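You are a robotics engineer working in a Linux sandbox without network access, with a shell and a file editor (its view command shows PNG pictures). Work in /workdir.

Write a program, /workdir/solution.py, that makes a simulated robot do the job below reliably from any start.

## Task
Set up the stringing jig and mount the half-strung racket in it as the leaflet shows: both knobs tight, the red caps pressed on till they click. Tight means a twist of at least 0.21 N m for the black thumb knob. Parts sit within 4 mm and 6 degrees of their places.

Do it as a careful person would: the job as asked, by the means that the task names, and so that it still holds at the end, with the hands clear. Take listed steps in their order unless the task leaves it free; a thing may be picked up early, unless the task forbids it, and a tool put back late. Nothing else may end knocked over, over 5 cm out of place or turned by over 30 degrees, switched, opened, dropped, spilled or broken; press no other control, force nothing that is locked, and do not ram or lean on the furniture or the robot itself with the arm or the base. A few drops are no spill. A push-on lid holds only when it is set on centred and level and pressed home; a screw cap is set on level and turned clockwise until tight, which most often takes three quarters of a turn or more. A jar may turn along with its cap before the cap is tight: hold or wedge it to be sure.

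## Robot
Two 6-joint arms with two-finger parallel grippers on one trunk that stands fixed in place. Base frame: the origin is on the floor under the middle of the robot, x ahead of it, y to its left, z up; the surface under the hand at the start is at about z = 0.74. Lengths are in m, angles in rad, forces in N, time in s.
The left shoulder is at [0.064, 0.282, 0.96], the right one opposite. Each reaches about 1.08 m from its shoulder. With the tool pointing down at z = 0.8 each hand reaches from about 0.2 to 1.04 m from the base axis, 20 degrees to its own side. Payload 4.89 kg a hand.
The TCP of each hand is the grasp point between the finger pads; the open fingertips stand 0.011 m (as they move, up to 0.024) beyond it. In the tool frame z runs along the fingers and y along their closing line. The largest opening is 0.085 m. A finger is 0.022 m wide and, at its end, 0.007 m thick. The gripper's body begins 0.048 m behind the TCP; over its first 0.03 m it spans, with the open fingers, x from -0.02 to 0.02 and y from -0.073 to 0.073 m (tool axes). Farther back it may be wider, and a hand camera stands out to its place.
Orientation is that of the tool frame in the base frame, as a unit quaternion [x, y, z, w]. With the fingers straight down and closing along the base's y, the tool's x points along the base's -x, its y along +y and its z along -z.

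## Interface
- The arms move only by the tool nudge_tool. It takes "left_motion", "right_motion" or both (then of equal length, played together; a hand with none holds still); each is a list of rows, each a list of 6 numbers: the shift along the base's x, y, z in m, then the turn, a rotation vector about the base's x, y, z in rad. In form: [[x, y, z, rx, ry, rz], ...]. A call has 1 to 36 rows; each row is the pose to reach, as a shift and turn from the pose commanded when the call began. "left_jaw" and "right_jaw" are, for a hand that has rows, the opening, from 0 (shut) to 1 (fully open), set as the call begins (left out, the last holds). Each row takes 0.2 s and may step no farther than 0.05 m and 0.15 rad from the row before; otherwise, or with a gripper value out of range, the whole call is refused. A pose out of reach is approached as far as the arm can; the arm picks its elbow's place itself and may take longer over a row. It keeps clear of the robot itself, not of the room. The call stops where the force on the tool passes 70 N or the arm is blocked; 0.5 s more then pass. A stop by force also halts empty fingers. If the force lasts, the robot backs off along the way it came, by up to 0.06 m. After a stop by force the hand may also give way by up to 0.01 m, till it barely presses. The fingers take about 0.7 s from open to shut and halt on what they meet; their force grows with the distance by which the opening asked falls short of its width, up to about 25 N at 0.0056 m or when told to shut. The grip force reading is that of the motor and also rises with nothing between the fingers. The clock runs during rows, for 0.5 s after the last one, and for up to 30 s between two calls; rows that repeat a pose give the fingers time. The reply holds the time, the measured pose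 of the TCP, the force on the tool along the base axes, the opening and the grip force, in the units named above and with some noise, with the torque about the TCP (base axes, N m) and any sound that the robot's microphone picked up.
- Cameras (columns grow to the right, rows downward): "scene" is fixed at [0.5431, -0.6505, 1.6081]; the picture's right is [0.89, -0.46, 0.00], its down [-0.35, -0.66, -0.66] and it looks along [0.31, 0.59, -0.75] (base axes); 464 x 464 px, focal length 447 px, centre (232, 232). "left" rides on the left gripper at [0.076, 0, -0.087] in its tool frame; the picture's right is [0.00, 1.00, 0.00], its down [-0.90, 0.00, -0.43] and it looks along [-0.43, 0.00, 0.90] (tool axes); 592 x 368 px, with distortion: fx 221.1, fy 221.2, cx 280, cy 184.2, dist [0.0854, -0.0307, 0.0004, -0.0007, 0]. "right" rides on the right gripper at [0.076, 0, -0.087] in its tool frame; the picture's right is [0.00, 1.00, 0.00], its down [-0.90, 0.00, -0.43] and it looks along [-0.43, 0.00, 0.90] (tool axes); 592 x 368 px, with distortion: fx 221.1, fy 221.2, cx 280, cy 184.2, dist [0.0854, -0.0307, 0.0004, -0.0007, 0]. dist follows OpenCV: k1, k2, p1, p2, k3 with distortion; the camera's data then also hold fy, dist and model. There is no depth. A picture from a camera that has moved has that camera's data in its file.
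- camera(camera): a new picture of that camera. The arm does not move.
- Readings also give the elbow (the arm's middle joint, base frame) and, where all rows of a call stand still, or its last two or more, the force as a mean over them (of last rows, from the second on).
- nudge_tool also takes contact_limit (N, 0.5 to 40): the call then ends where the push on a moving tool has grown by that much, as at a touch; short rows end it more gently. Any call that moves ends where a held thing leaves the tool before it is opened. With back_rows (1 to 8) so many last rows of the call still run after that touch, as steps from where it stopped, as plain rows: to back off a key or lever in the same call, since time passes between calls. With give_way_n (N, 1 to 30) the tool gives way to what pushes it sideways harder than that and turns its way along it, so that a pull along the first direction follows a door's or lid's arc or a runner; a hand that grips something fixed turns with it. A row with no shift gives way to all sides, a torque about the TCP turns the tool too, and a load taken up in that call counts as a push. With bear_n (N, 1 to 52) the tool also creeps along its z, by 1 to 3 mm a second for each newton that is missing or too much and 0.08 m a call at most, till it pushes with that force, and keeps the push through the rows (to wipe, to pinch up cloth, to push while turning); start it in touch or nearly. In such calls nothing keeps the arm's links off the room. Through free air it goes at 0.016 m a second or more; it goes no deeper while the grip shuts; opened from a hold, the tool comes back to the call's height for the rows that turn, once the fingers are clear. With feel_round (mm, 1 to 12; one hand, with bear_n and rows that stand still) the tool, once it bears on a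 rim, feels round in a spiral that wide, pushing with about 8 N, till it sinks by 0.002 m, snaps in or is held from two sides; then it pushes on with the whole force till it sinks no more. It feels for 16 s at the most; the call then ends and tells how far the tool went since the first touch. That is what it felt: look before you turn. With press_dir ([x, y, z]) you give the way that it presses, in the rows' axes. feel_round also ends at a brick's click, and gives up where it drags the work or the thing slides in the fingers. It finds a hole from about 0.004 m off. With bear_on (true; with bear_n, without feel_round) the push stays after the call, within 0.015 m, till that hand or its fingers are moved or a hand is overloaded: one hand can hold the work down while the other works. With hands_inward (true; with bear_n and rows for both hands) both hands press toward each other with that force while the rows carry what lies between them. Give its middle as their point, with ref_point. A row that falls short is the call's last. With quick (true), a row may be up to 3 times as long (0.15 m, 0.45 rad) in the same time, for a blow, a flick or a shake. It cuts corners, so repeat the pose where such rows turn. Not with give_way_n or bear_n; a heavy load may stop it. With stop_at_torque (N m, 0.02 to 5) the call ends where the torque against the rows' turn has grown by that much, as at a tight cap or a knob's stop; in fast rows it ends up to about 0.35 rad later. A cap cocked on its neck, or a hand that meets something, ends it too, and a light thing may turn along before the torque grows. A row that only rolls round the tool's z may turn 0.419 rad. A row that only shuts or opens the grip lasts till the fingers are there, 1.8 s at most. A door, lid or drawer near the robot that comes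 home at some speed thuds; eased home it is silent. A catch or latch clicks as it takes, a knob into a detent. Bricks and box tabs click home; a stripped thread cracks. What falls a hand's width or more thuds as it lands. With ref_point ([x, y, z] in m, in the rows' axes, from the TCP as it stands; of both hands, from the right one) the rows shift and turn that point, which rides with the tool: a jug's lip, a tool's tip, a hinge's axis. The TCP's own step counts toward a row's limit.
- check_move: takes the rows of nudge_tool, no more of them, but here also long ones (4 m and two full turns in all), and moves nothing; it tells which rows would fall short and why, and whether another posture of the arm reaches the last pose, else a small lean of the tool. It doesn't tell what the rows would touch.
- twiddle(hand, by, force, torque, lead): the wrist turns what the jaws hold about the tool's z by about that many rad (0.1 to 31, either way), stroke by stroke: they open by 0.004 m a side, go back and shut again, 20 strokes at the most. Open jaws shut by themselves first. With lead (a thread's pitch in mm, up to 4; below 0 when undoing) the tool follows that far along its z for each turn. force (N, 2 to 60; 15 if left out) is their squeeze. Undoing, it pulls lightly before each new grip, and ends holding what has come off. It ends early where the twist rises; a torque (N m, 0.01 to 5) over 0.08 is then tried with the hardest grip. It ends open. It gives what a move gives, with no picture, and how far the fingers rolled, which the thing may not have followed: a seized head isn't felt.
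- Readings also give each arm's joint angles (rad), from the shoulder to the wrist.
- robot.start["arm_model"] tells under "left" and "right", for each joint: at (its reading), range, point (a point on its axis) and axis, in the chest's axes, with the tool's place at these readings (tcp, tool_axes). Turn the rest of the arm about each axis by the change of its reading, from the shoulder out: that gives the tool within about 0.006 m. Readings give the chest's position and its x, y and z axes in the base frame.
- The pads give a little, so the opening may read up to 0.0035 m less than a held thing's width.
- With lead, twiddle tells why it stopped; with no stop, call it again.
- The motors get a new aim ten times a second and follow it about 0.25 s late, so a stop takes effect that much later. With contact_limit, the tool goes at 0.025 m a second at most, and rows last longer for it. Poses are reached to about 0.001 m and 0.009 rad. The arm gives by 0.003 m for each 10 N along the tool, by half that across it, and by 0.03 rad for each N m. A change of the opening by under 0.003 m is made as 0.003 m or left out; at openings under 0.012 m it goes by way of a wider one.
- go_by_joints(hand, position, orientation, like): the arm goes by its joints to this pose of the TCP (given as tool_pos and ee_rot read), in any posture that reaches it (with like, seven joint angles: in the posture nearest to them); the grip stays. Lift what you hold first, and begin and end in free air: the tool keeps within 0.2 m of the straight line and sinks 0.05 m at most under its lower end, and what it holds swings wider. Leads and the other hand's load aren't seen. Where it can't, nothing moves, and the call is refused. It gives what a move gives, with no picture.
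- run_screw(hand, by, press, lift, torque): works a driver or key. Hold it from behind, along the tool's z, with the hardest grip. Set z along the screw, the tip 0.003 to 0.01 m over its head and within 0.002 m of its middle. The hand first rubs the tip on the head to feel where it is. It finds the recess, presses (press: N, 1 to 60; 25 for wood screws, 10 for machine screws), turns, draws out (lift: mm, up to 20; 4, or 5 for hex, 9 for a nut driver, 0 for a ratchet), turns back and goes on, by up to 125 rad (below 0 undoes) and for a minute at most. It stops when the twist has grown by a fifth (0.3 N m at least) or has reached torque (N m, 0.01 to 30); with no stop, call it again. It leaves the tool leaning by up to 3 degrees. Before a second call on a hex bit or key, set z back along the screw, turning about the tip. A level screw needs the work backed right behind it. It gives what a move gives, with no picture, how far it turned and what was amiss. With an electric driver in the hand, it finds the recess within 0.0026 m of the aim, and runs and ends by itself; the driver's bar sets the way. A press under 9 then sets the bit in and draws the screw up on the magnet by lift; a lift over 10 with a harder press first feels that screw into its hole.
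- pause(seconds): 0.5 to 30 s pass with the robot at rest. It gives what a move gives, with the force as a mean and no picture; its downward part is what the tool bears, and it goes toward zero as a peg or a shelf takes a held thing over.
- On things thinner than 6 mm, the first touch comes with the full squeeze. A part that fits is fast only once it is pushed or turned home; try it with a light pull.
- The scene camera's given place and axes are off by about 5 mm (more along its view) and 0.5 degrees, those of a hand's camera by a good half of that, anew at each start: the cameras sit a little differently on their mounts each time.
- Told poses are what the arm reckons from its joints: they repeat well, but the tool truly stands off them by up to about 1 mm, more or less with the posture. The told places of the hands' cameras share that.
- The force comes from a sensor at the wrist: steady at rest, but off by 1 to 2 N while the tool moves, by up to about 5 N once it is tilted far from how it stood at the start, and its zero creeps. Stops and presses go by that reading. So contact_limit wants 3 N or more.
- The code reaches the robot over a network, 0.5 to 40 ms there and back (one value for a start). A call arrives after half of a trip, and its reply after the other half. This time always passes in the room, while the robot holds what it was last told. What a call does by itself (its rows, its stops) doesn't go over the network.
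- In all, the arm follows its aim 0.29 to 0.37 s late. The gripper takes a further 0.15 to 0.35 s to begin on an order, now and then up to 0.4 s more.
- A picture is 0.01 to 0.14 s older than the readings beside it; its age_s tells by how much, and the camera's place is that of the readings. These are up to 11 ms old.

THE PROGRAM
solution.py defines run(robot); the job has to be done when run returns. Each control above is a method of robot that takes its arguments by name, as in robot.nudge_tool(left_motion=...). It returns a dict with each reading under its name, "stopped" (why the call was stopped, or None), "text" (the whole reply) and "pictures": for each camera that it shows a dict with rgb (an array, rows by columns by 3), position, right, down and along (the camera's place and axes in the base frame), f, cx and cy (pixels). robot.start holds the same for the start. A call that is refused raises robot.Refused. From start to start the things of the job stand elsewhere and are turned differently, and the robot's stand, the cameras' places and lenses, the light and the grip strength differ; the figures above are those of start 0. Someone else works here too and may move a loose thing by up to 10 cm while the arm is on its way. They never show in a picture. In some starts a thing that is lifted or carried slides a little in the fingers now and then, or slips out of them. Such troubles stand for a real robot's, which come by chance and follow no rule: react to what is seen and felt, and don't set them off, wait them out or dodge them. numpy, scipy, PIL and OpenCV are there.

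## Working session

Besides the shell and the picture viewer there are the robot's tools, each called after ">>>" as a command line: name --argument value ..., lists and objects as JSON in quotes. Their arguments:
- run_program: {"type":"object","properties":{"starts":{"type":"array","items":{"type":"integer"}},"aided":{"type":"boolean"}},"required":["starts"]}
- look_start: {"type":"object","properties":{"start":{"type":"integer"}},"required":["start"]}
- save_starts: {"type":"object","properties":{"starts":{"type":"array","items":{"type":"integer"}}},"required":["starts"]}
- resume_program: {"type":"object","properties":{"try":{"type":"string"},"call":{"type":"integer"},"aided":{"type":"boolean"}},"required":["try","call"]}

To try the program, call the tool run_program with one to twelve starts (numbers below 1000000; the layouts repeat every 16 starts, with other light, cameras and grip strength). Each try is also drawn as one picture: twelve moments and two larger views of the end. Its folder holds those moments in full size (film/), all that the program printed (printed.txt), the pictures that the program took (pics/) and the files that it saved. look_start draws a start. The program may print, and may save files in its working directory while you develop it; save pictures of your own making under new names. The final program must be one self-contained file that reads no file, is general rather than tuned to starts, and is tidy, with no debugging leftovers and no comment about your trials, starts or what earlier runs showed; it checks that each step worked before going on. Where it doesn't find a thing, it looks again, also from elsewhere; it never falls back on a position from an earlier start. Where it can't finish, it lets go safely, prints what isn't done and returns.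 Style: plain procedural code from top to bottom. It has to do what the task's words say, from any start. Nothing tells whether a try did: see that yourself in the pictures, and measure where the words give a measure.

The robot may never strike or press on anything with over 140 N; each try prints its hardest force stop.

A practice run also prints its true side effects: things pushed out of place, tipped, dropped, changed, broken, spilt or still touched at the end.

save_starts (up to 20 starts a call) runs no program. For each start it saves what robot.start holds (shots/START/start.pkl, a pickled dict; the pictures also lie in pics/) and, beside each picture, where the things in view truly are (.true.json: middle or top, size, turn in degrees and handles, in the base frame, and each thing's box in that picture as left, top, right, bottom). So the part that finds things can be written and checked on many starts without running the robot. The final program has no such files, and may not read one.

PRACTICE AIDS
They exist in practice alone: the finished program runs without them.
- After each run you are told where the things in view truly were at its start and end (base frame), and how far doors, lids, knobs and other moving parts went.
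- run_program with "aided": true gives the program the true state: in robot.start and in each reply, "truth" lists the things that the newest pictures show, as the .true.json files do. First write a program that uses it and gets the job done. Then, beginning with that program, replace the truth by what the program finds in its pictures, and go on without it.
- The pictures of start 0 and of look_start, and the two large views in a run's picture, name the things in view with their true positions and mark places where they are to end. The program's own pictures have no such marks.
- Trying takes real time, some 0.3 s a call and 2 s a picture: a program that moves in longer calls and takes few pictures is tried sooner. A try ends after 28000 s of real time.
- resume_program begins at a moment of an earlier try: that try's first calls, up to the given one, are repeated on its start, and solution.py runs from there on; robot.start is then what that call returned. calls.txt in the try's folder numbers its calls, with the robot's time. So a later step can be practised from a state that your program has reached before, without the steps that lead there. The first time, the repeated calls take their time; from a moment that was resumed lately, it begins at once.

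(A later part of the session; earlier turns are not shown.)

View /workdir/v/a.png

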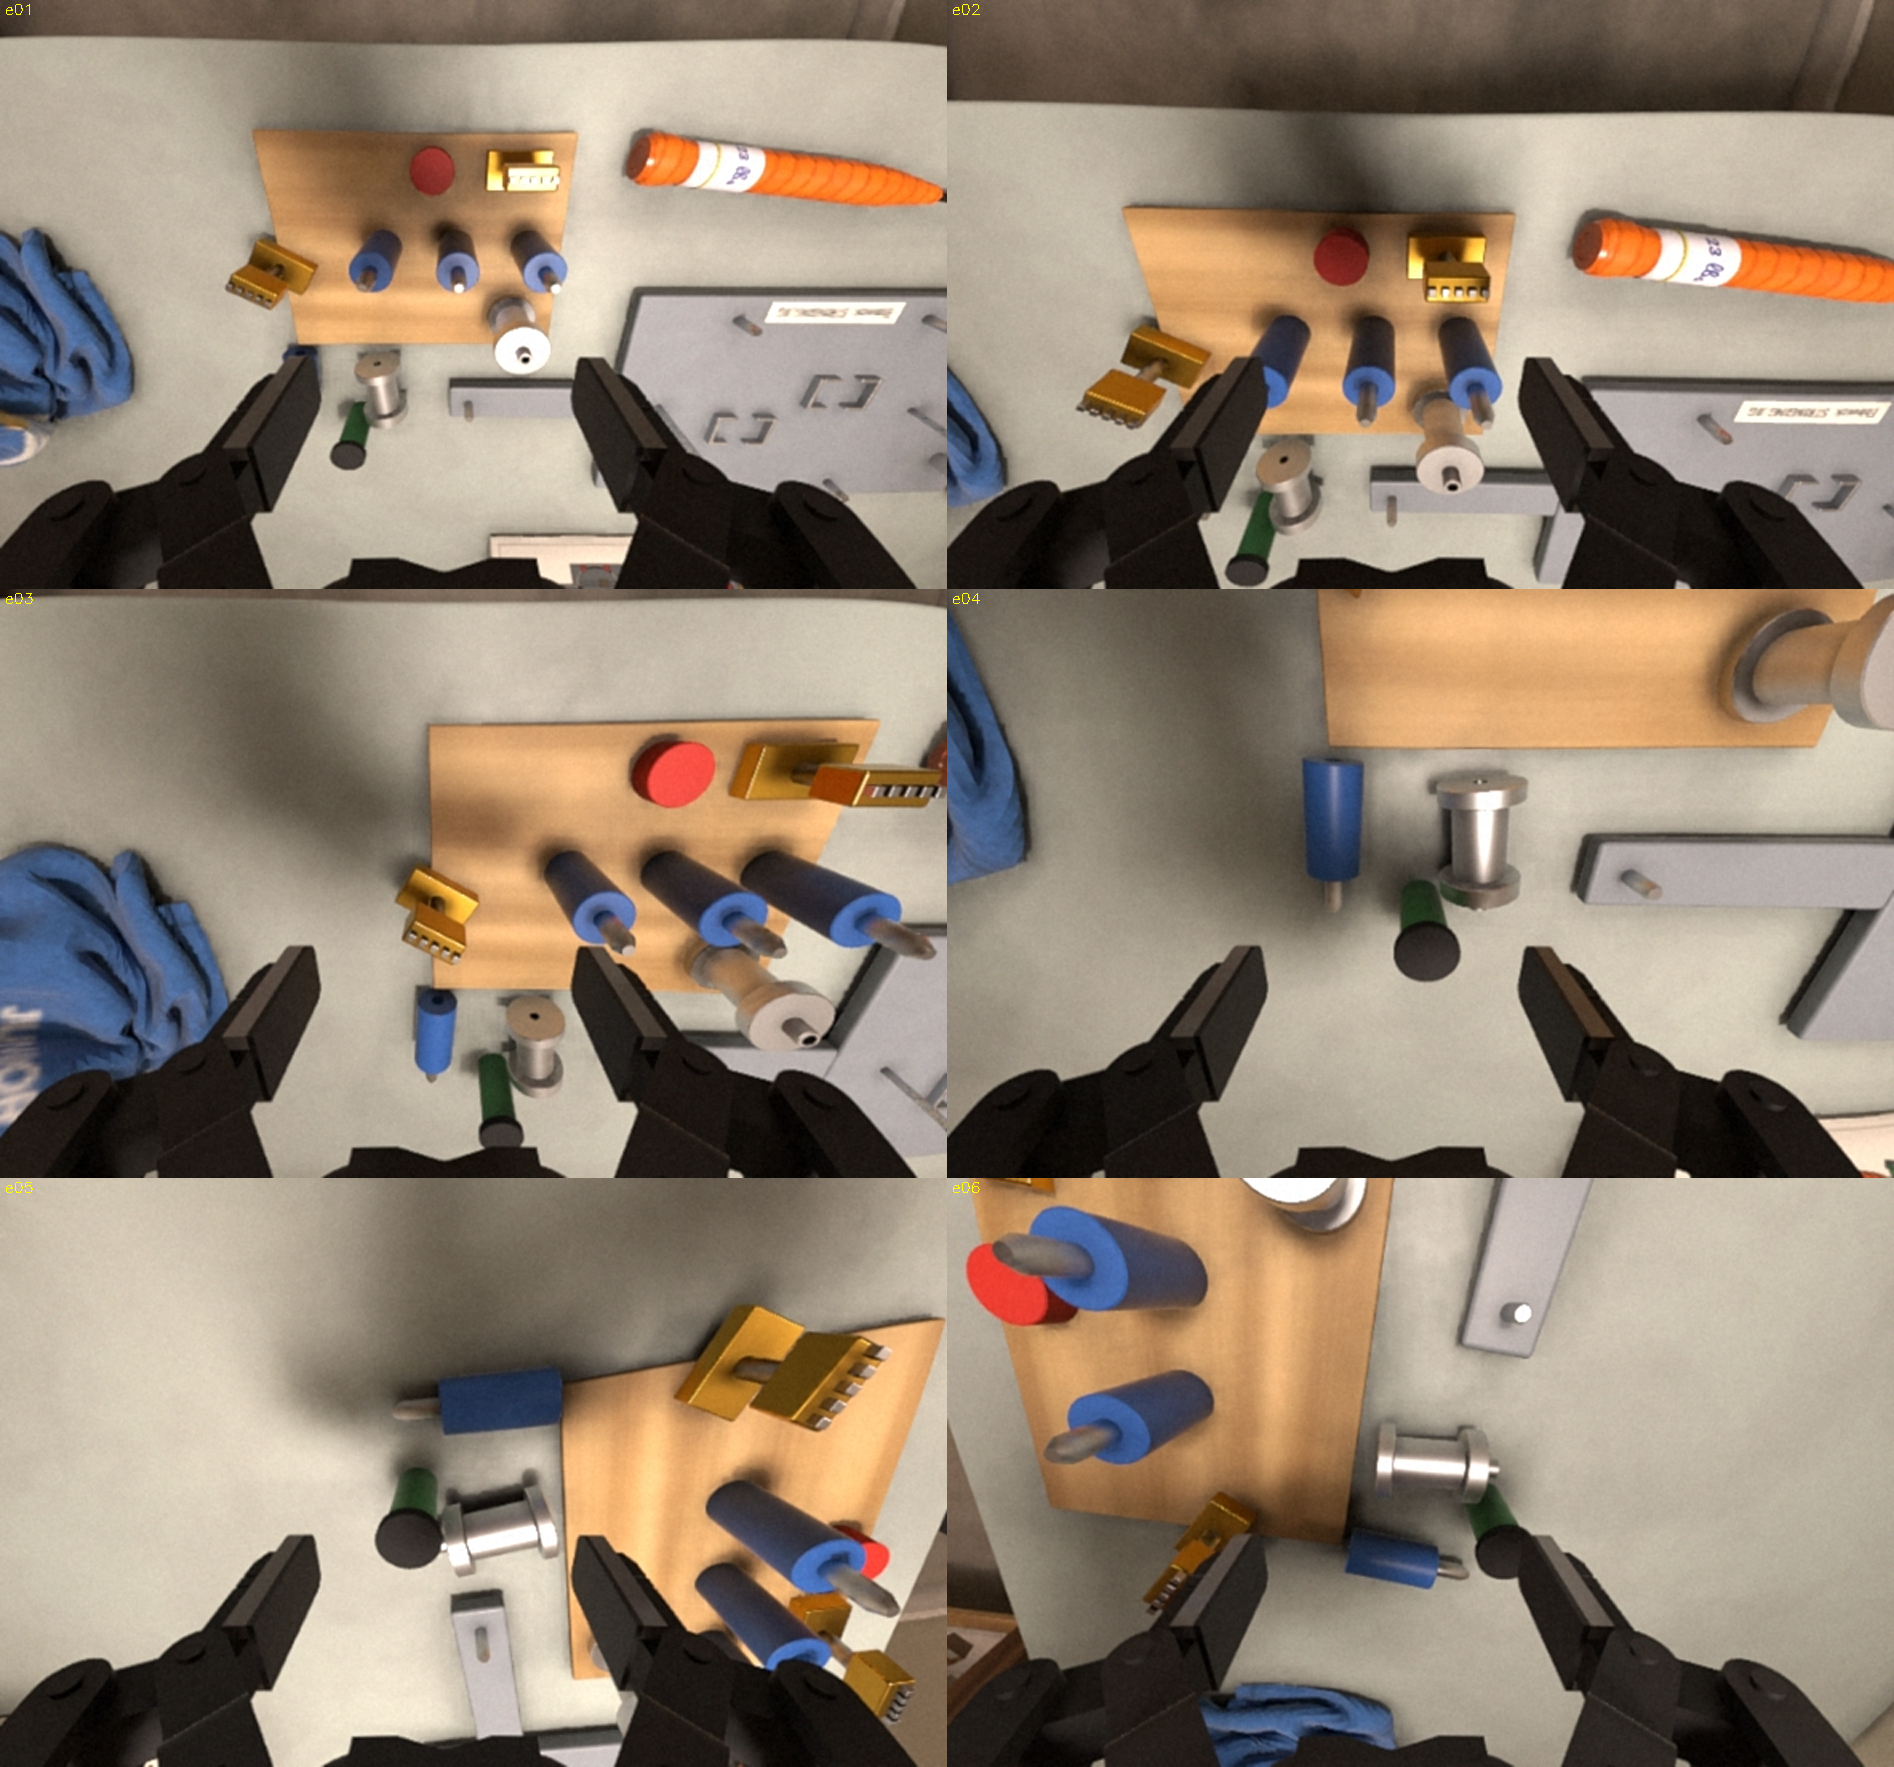

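View /workdir/v/b.png

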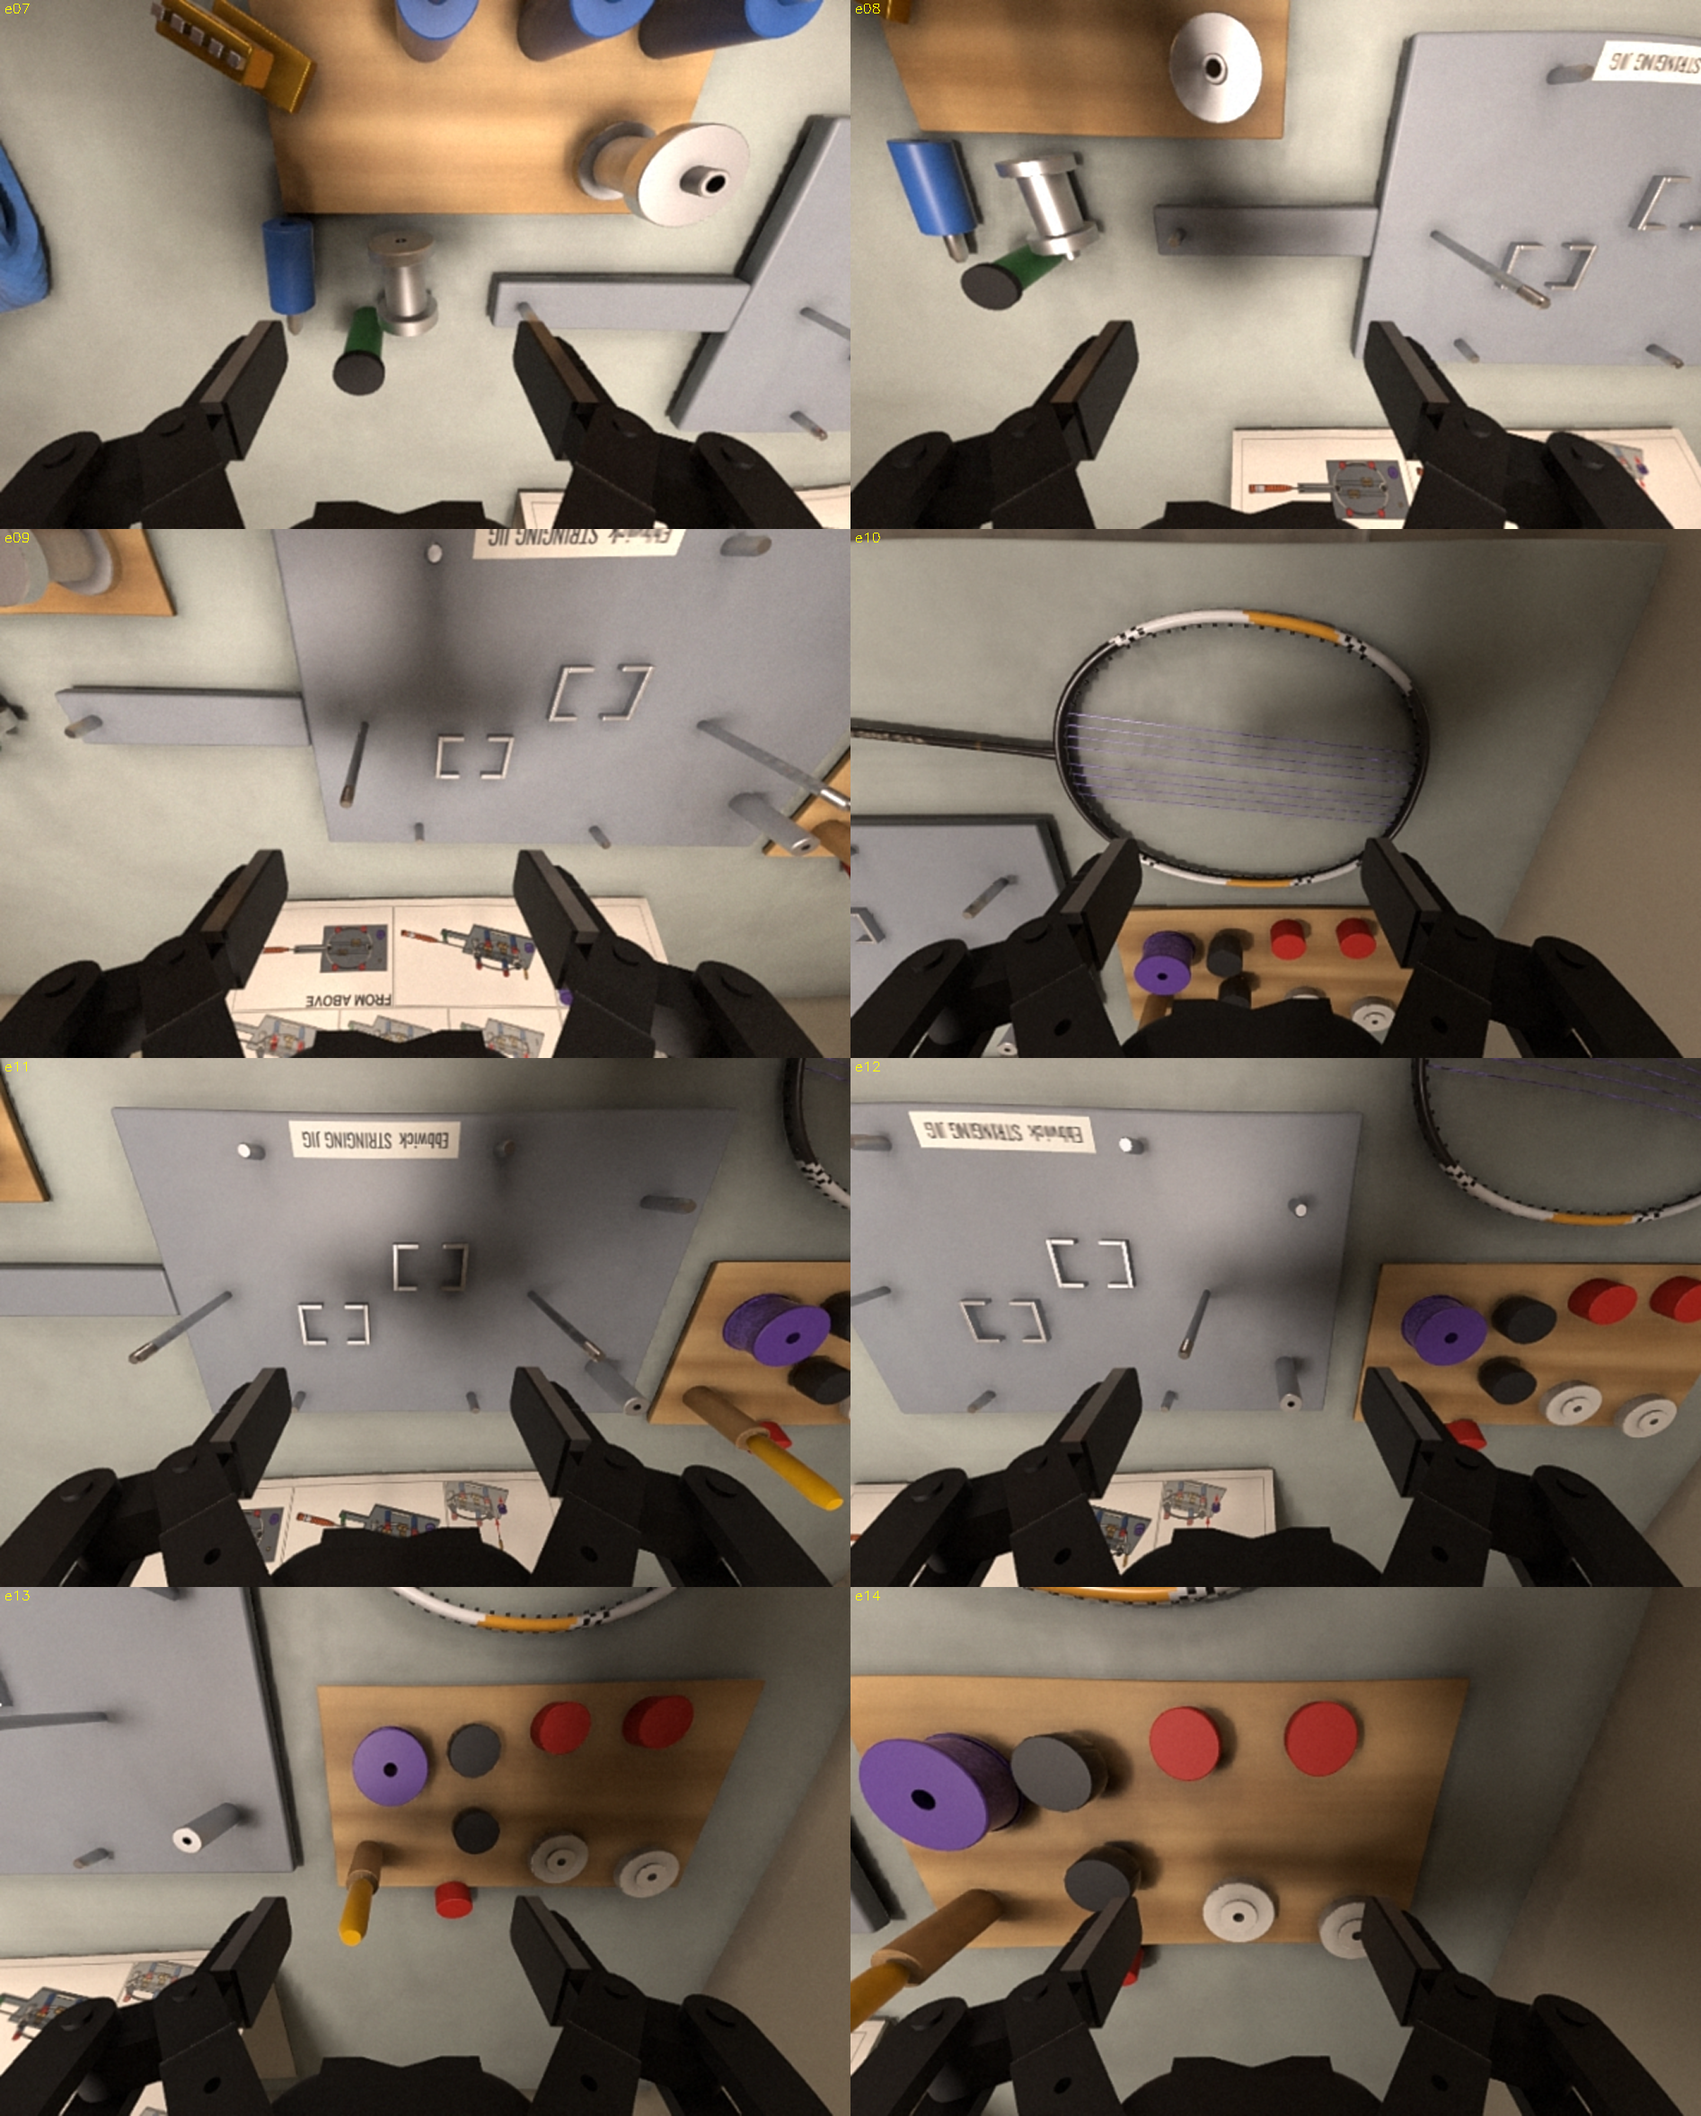

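View /workdir/v/c.png

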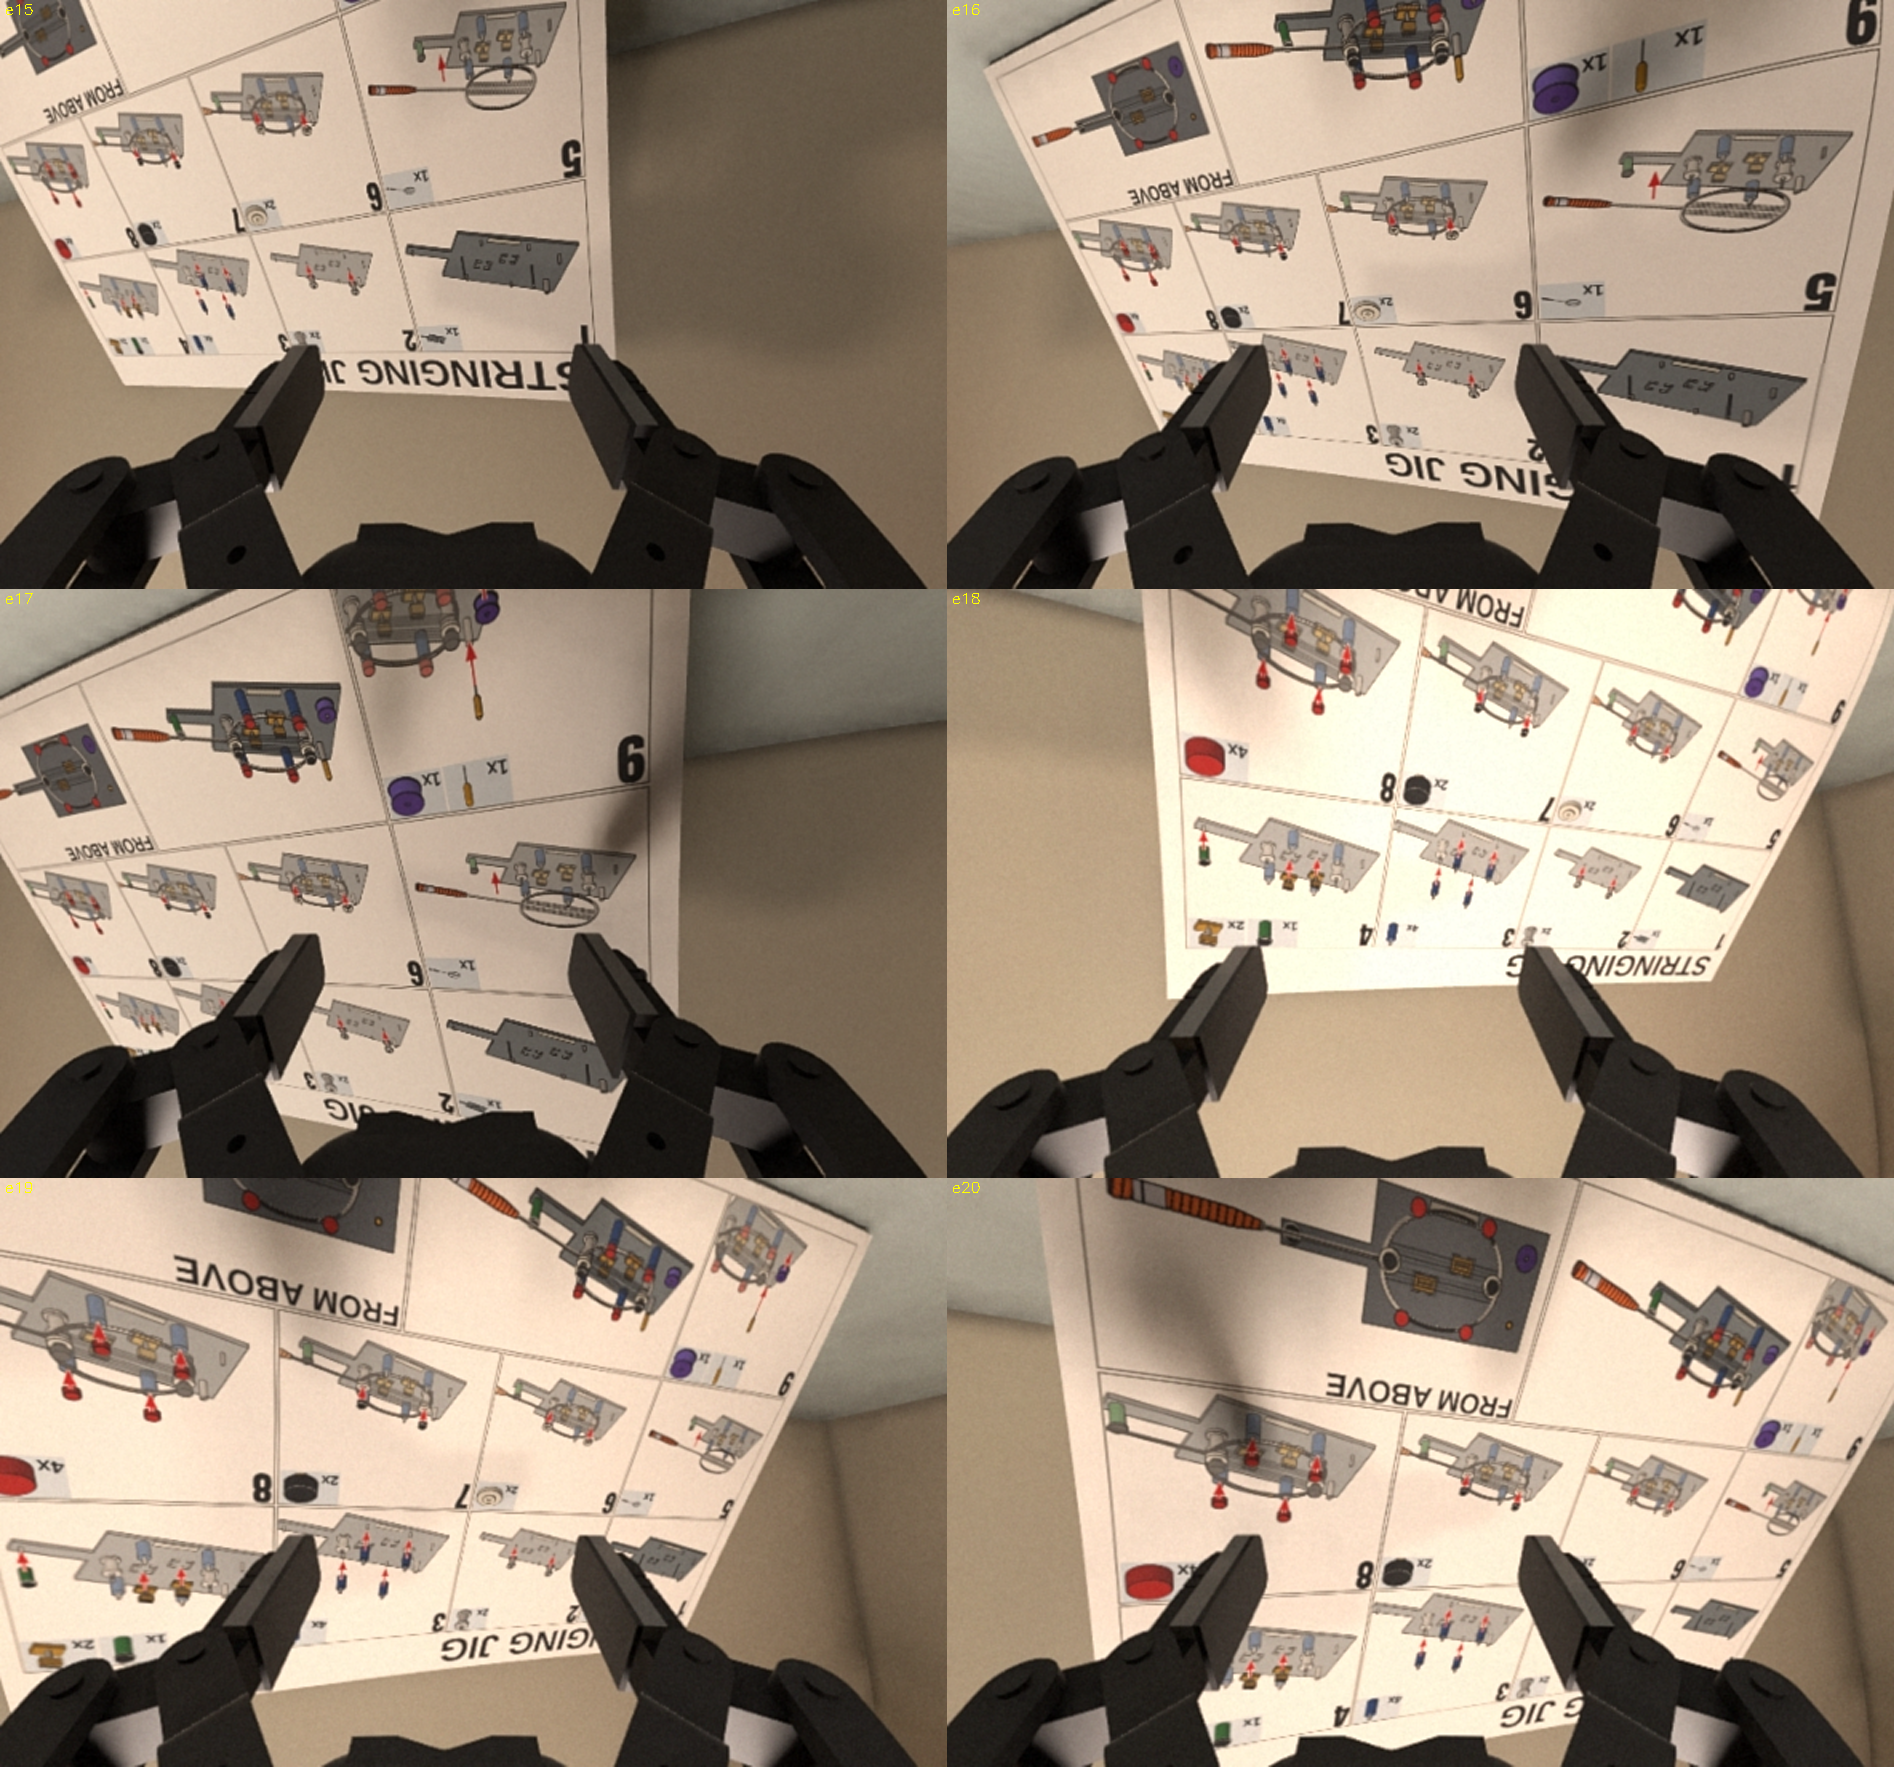

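```bash
cd /workdir; cat > crop.py <<'E'
import sys,pickle,cv2,numpy as np
# crop.py out cols scale  file:x0,y0,x1,y1[,r] ...
out,cols,sc=sys.argv[1],int(sys.argv[2]),float(sys.argv[3])
ims=[]
for a in sys.argv[4:]:
    f,b=a.split(':');b=b.split(',');x0,y0,x1,y1=map(int,b[:4])
    im=pickle.load(open(f,'rb'))['pic']['rgb'][:,:,::-1] if f.endswith('pkl') else cv2.imread(f)
    im=im[y0:y1,x0:x1]
    if len(b)>4: im=im[::-1,::-1]
    ims.append(cv2.resize(np.ascontiguousarray(im),None,fx=sc,fy=sc,interpolation=cv2.INTER_CUBIC))
h=max(i.shape[0] for i in ims);w=max(i.shape[1] for i in ims)
M=np.zeros((h*((len(ims)+cols-1)//cols),w*cols,3),np.uint8)
for k,i in enumerate(ims):M[k//cols*h:k//cols*h+i.shape[0],k%cols*w:k%cols*w+i.shape[1]]=i
cv2.imwrite(out,M)
E
d=runs/005_start0; python3 crop.py v/a.png 2 4.5 $d/e20.pkl:200,0,390,115,r $d/e17.pkl:60,45,250,160,r $d/e20.pkl:90,125,280,240,r $d/e19.pkl:0,210,190,325,r $d/e06.pkl:230,135,420,270 $d/e05.pkl:400,60,590,195
```

```text
(no output)
```

View /workdir/v/a.png

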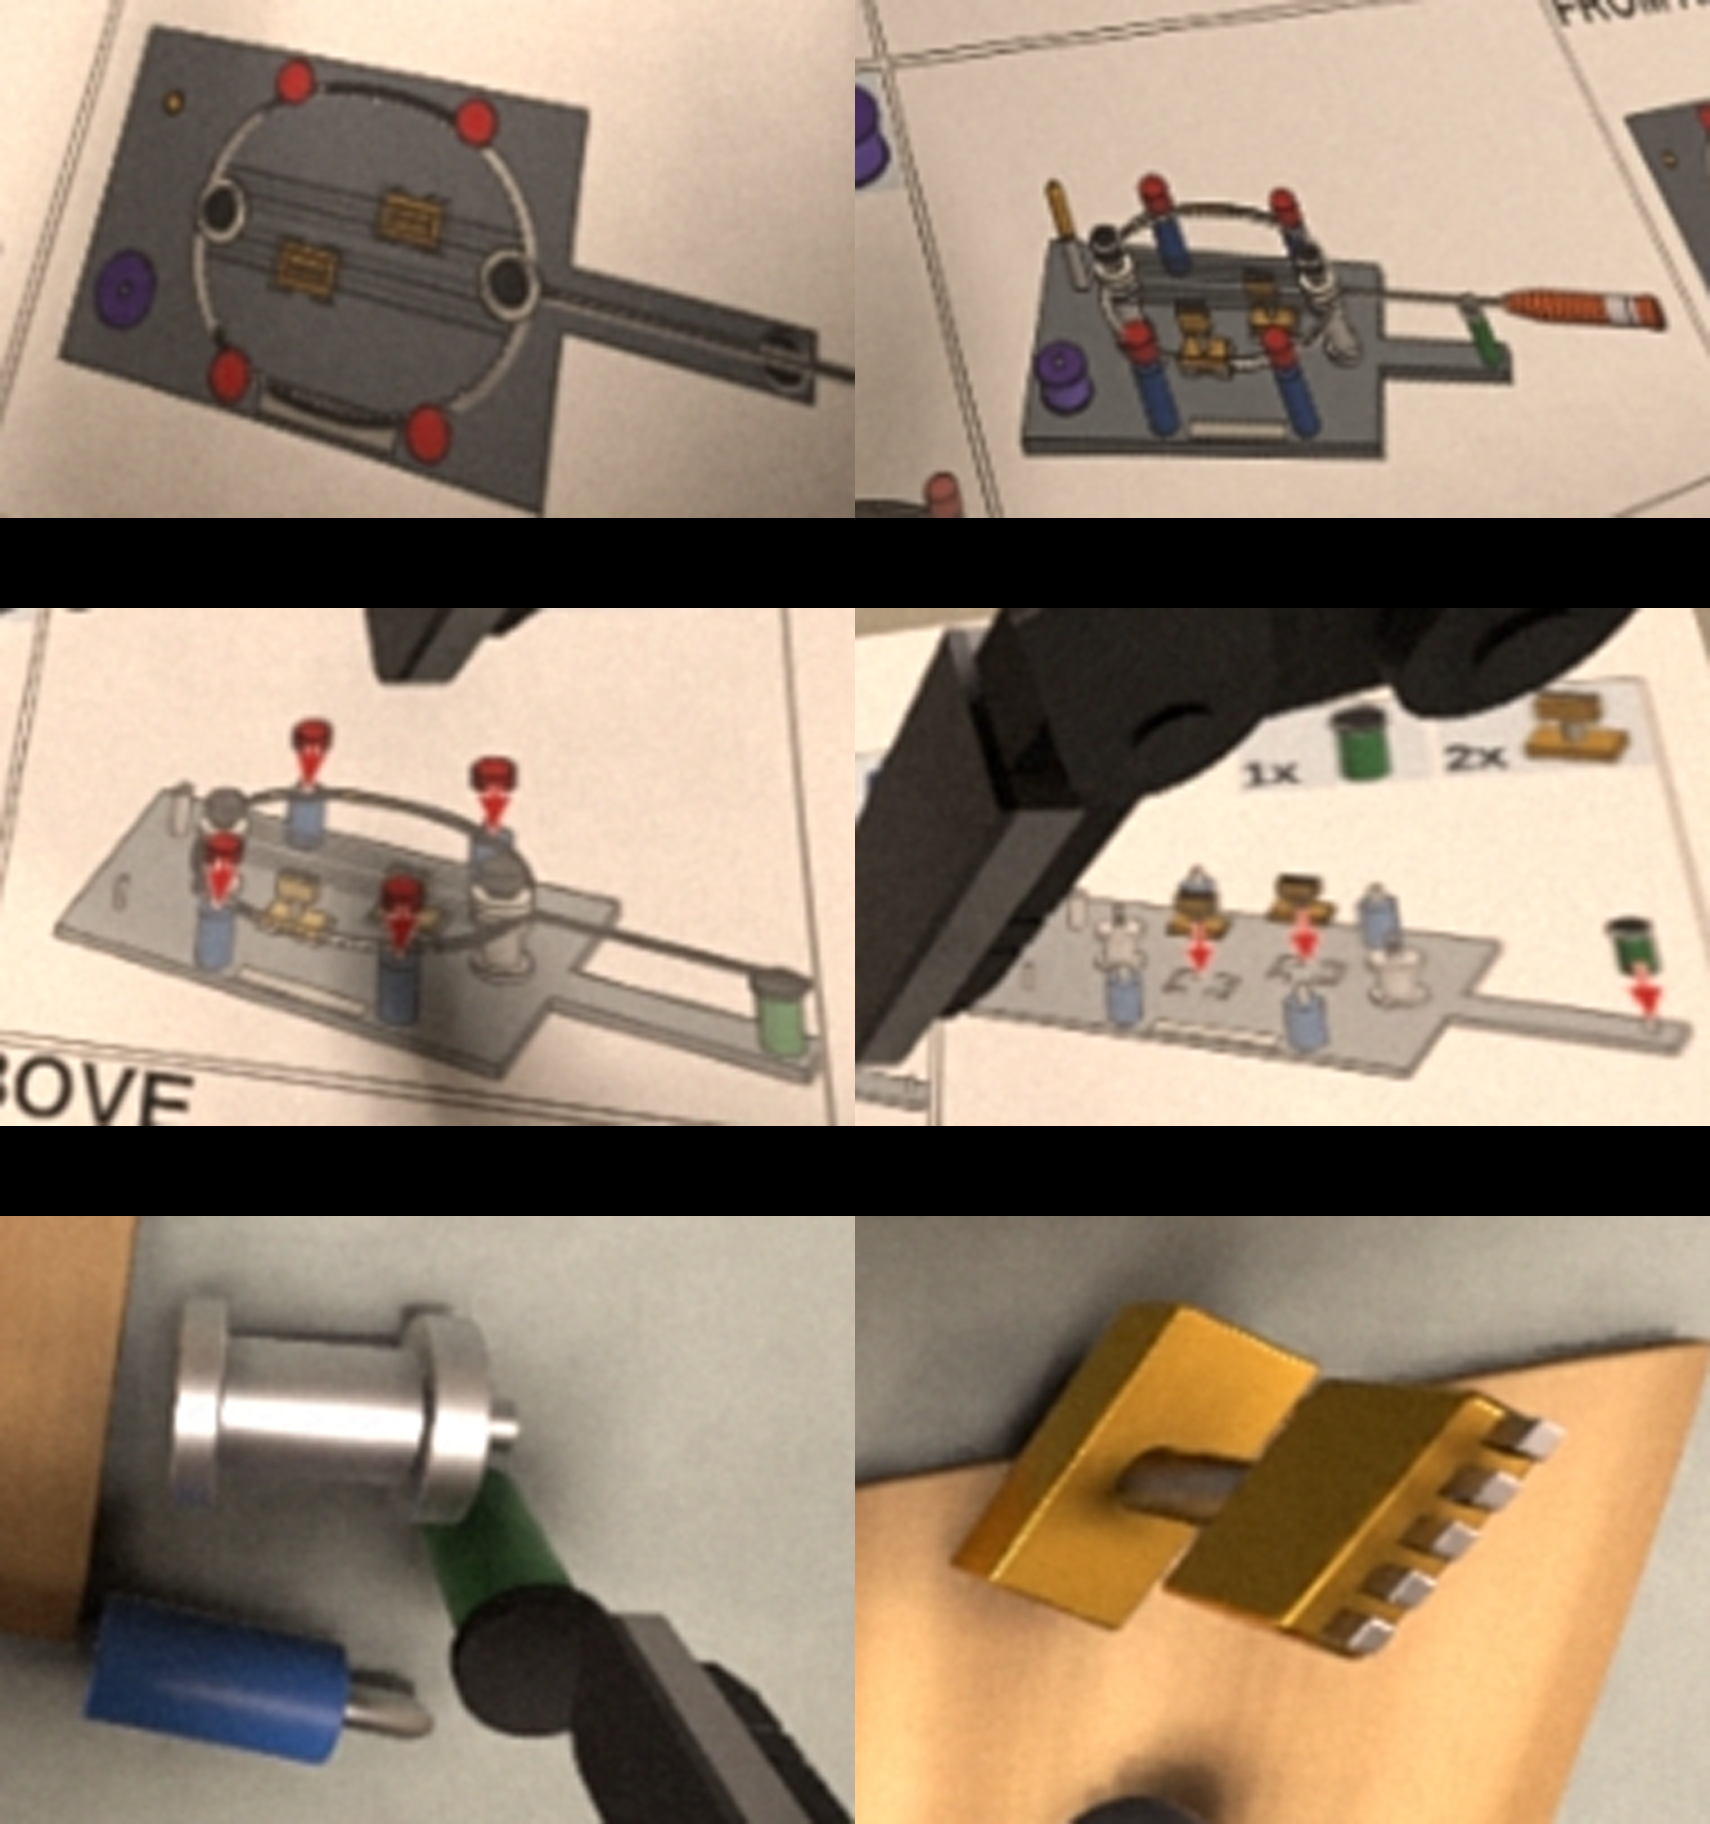

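```bash
cd /workdir; cat > geo0.py <<'E'
import numpy as np,cv2,pickle
np.set_printoptions(precision=4,suppress=True,linewidth=150)
def load(f): return pickle.load(open(f,'rb'))['pic']
def proj(p,X):
    d=np.asarray(X)-p['position'];z=d@p['along'];x=d@p['right']/z;y=d@p['down']/z
    k1,k2,p1,p2,k3=p.get('dist',np.zeros(5));r2=x*x+y*y;s=1+r2*(k1+r2*(k2+r2*k3))
    return np.stack([p['f']*(x*s+2*p1*x*y+p2*(r2+2*x*x))+p['cx'],p.get('fy',p['f'])*(y*s+p1*(r2+2*y*y)+2*p2*x*y)+p['cy']],-1)
def ray(p,u,v):
    K=np.array([[p['f'],0,p['cx']],[0,p.get('fy',p['f']),p['cy']],[0,0,1]])
    x,y=cv2.undistortPoints(np.array([[[u,v]]],float),K,np.array(p.get('dist',np.zeros(5))))[0,0]
    return p['along']+x*p['right']+y*p['down']
def onz(p,u,v,z):
    r=ray(p,u,v);return p['position']+r*(z-p['position'][2])/r[2]
def ortho(p,x0,x1,y0,y1,z,res=0.0004,grid=0.02):
    xs=np.arange(x0,x1,res);ys=np.arange(y0,y1,res)
    X=np.stack([*np.meshgrid(xs,ys,indexing='ij'),np.full((len(xs),len(ys)),z)],-1)
    uv=proj(p,X).astype(np.float32)
    im=cv2.remap(np.ascontiguousarray(p['rgb'][:,:,::-1]),uv[...,0],uv[...,1],cv2.INTER_CUBIC)
    for x in np.arange(np.ceil(x0/grid)*grid,x1,grid):
        i=int(round((x-x0)/res));im[min(i,len(xs)-1),::6]=(0,255,255);cv2.putText(im,'%.2f'%x,(0,i),0,0.4,(0,255,255))
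    for y in np.arange(np.ceil(y0/grid)*grid,y1,grid):
        i=int(round((y-y0)/res));im[::6,min(i,len(ys)-1)]=(0,255,255);cv2.putText(im,'%.2f'%y,(i-15,10),0,0.4,(0,255,255))
    return im
E
python3 - <<'E'
from geo0 import *
d='runs/005_start0/'
a=ortho(load(d+'e11.pkl'),0.73,0.99,-0.3,0.27,0.752)
b=ortho(load(d+'e08.pkl'),0.73,0.99,-0.3,0.27,0.752)
cv2.imwrite('v/a.png',np.vstack([a,b]))
E
```

```text
(no output)
```

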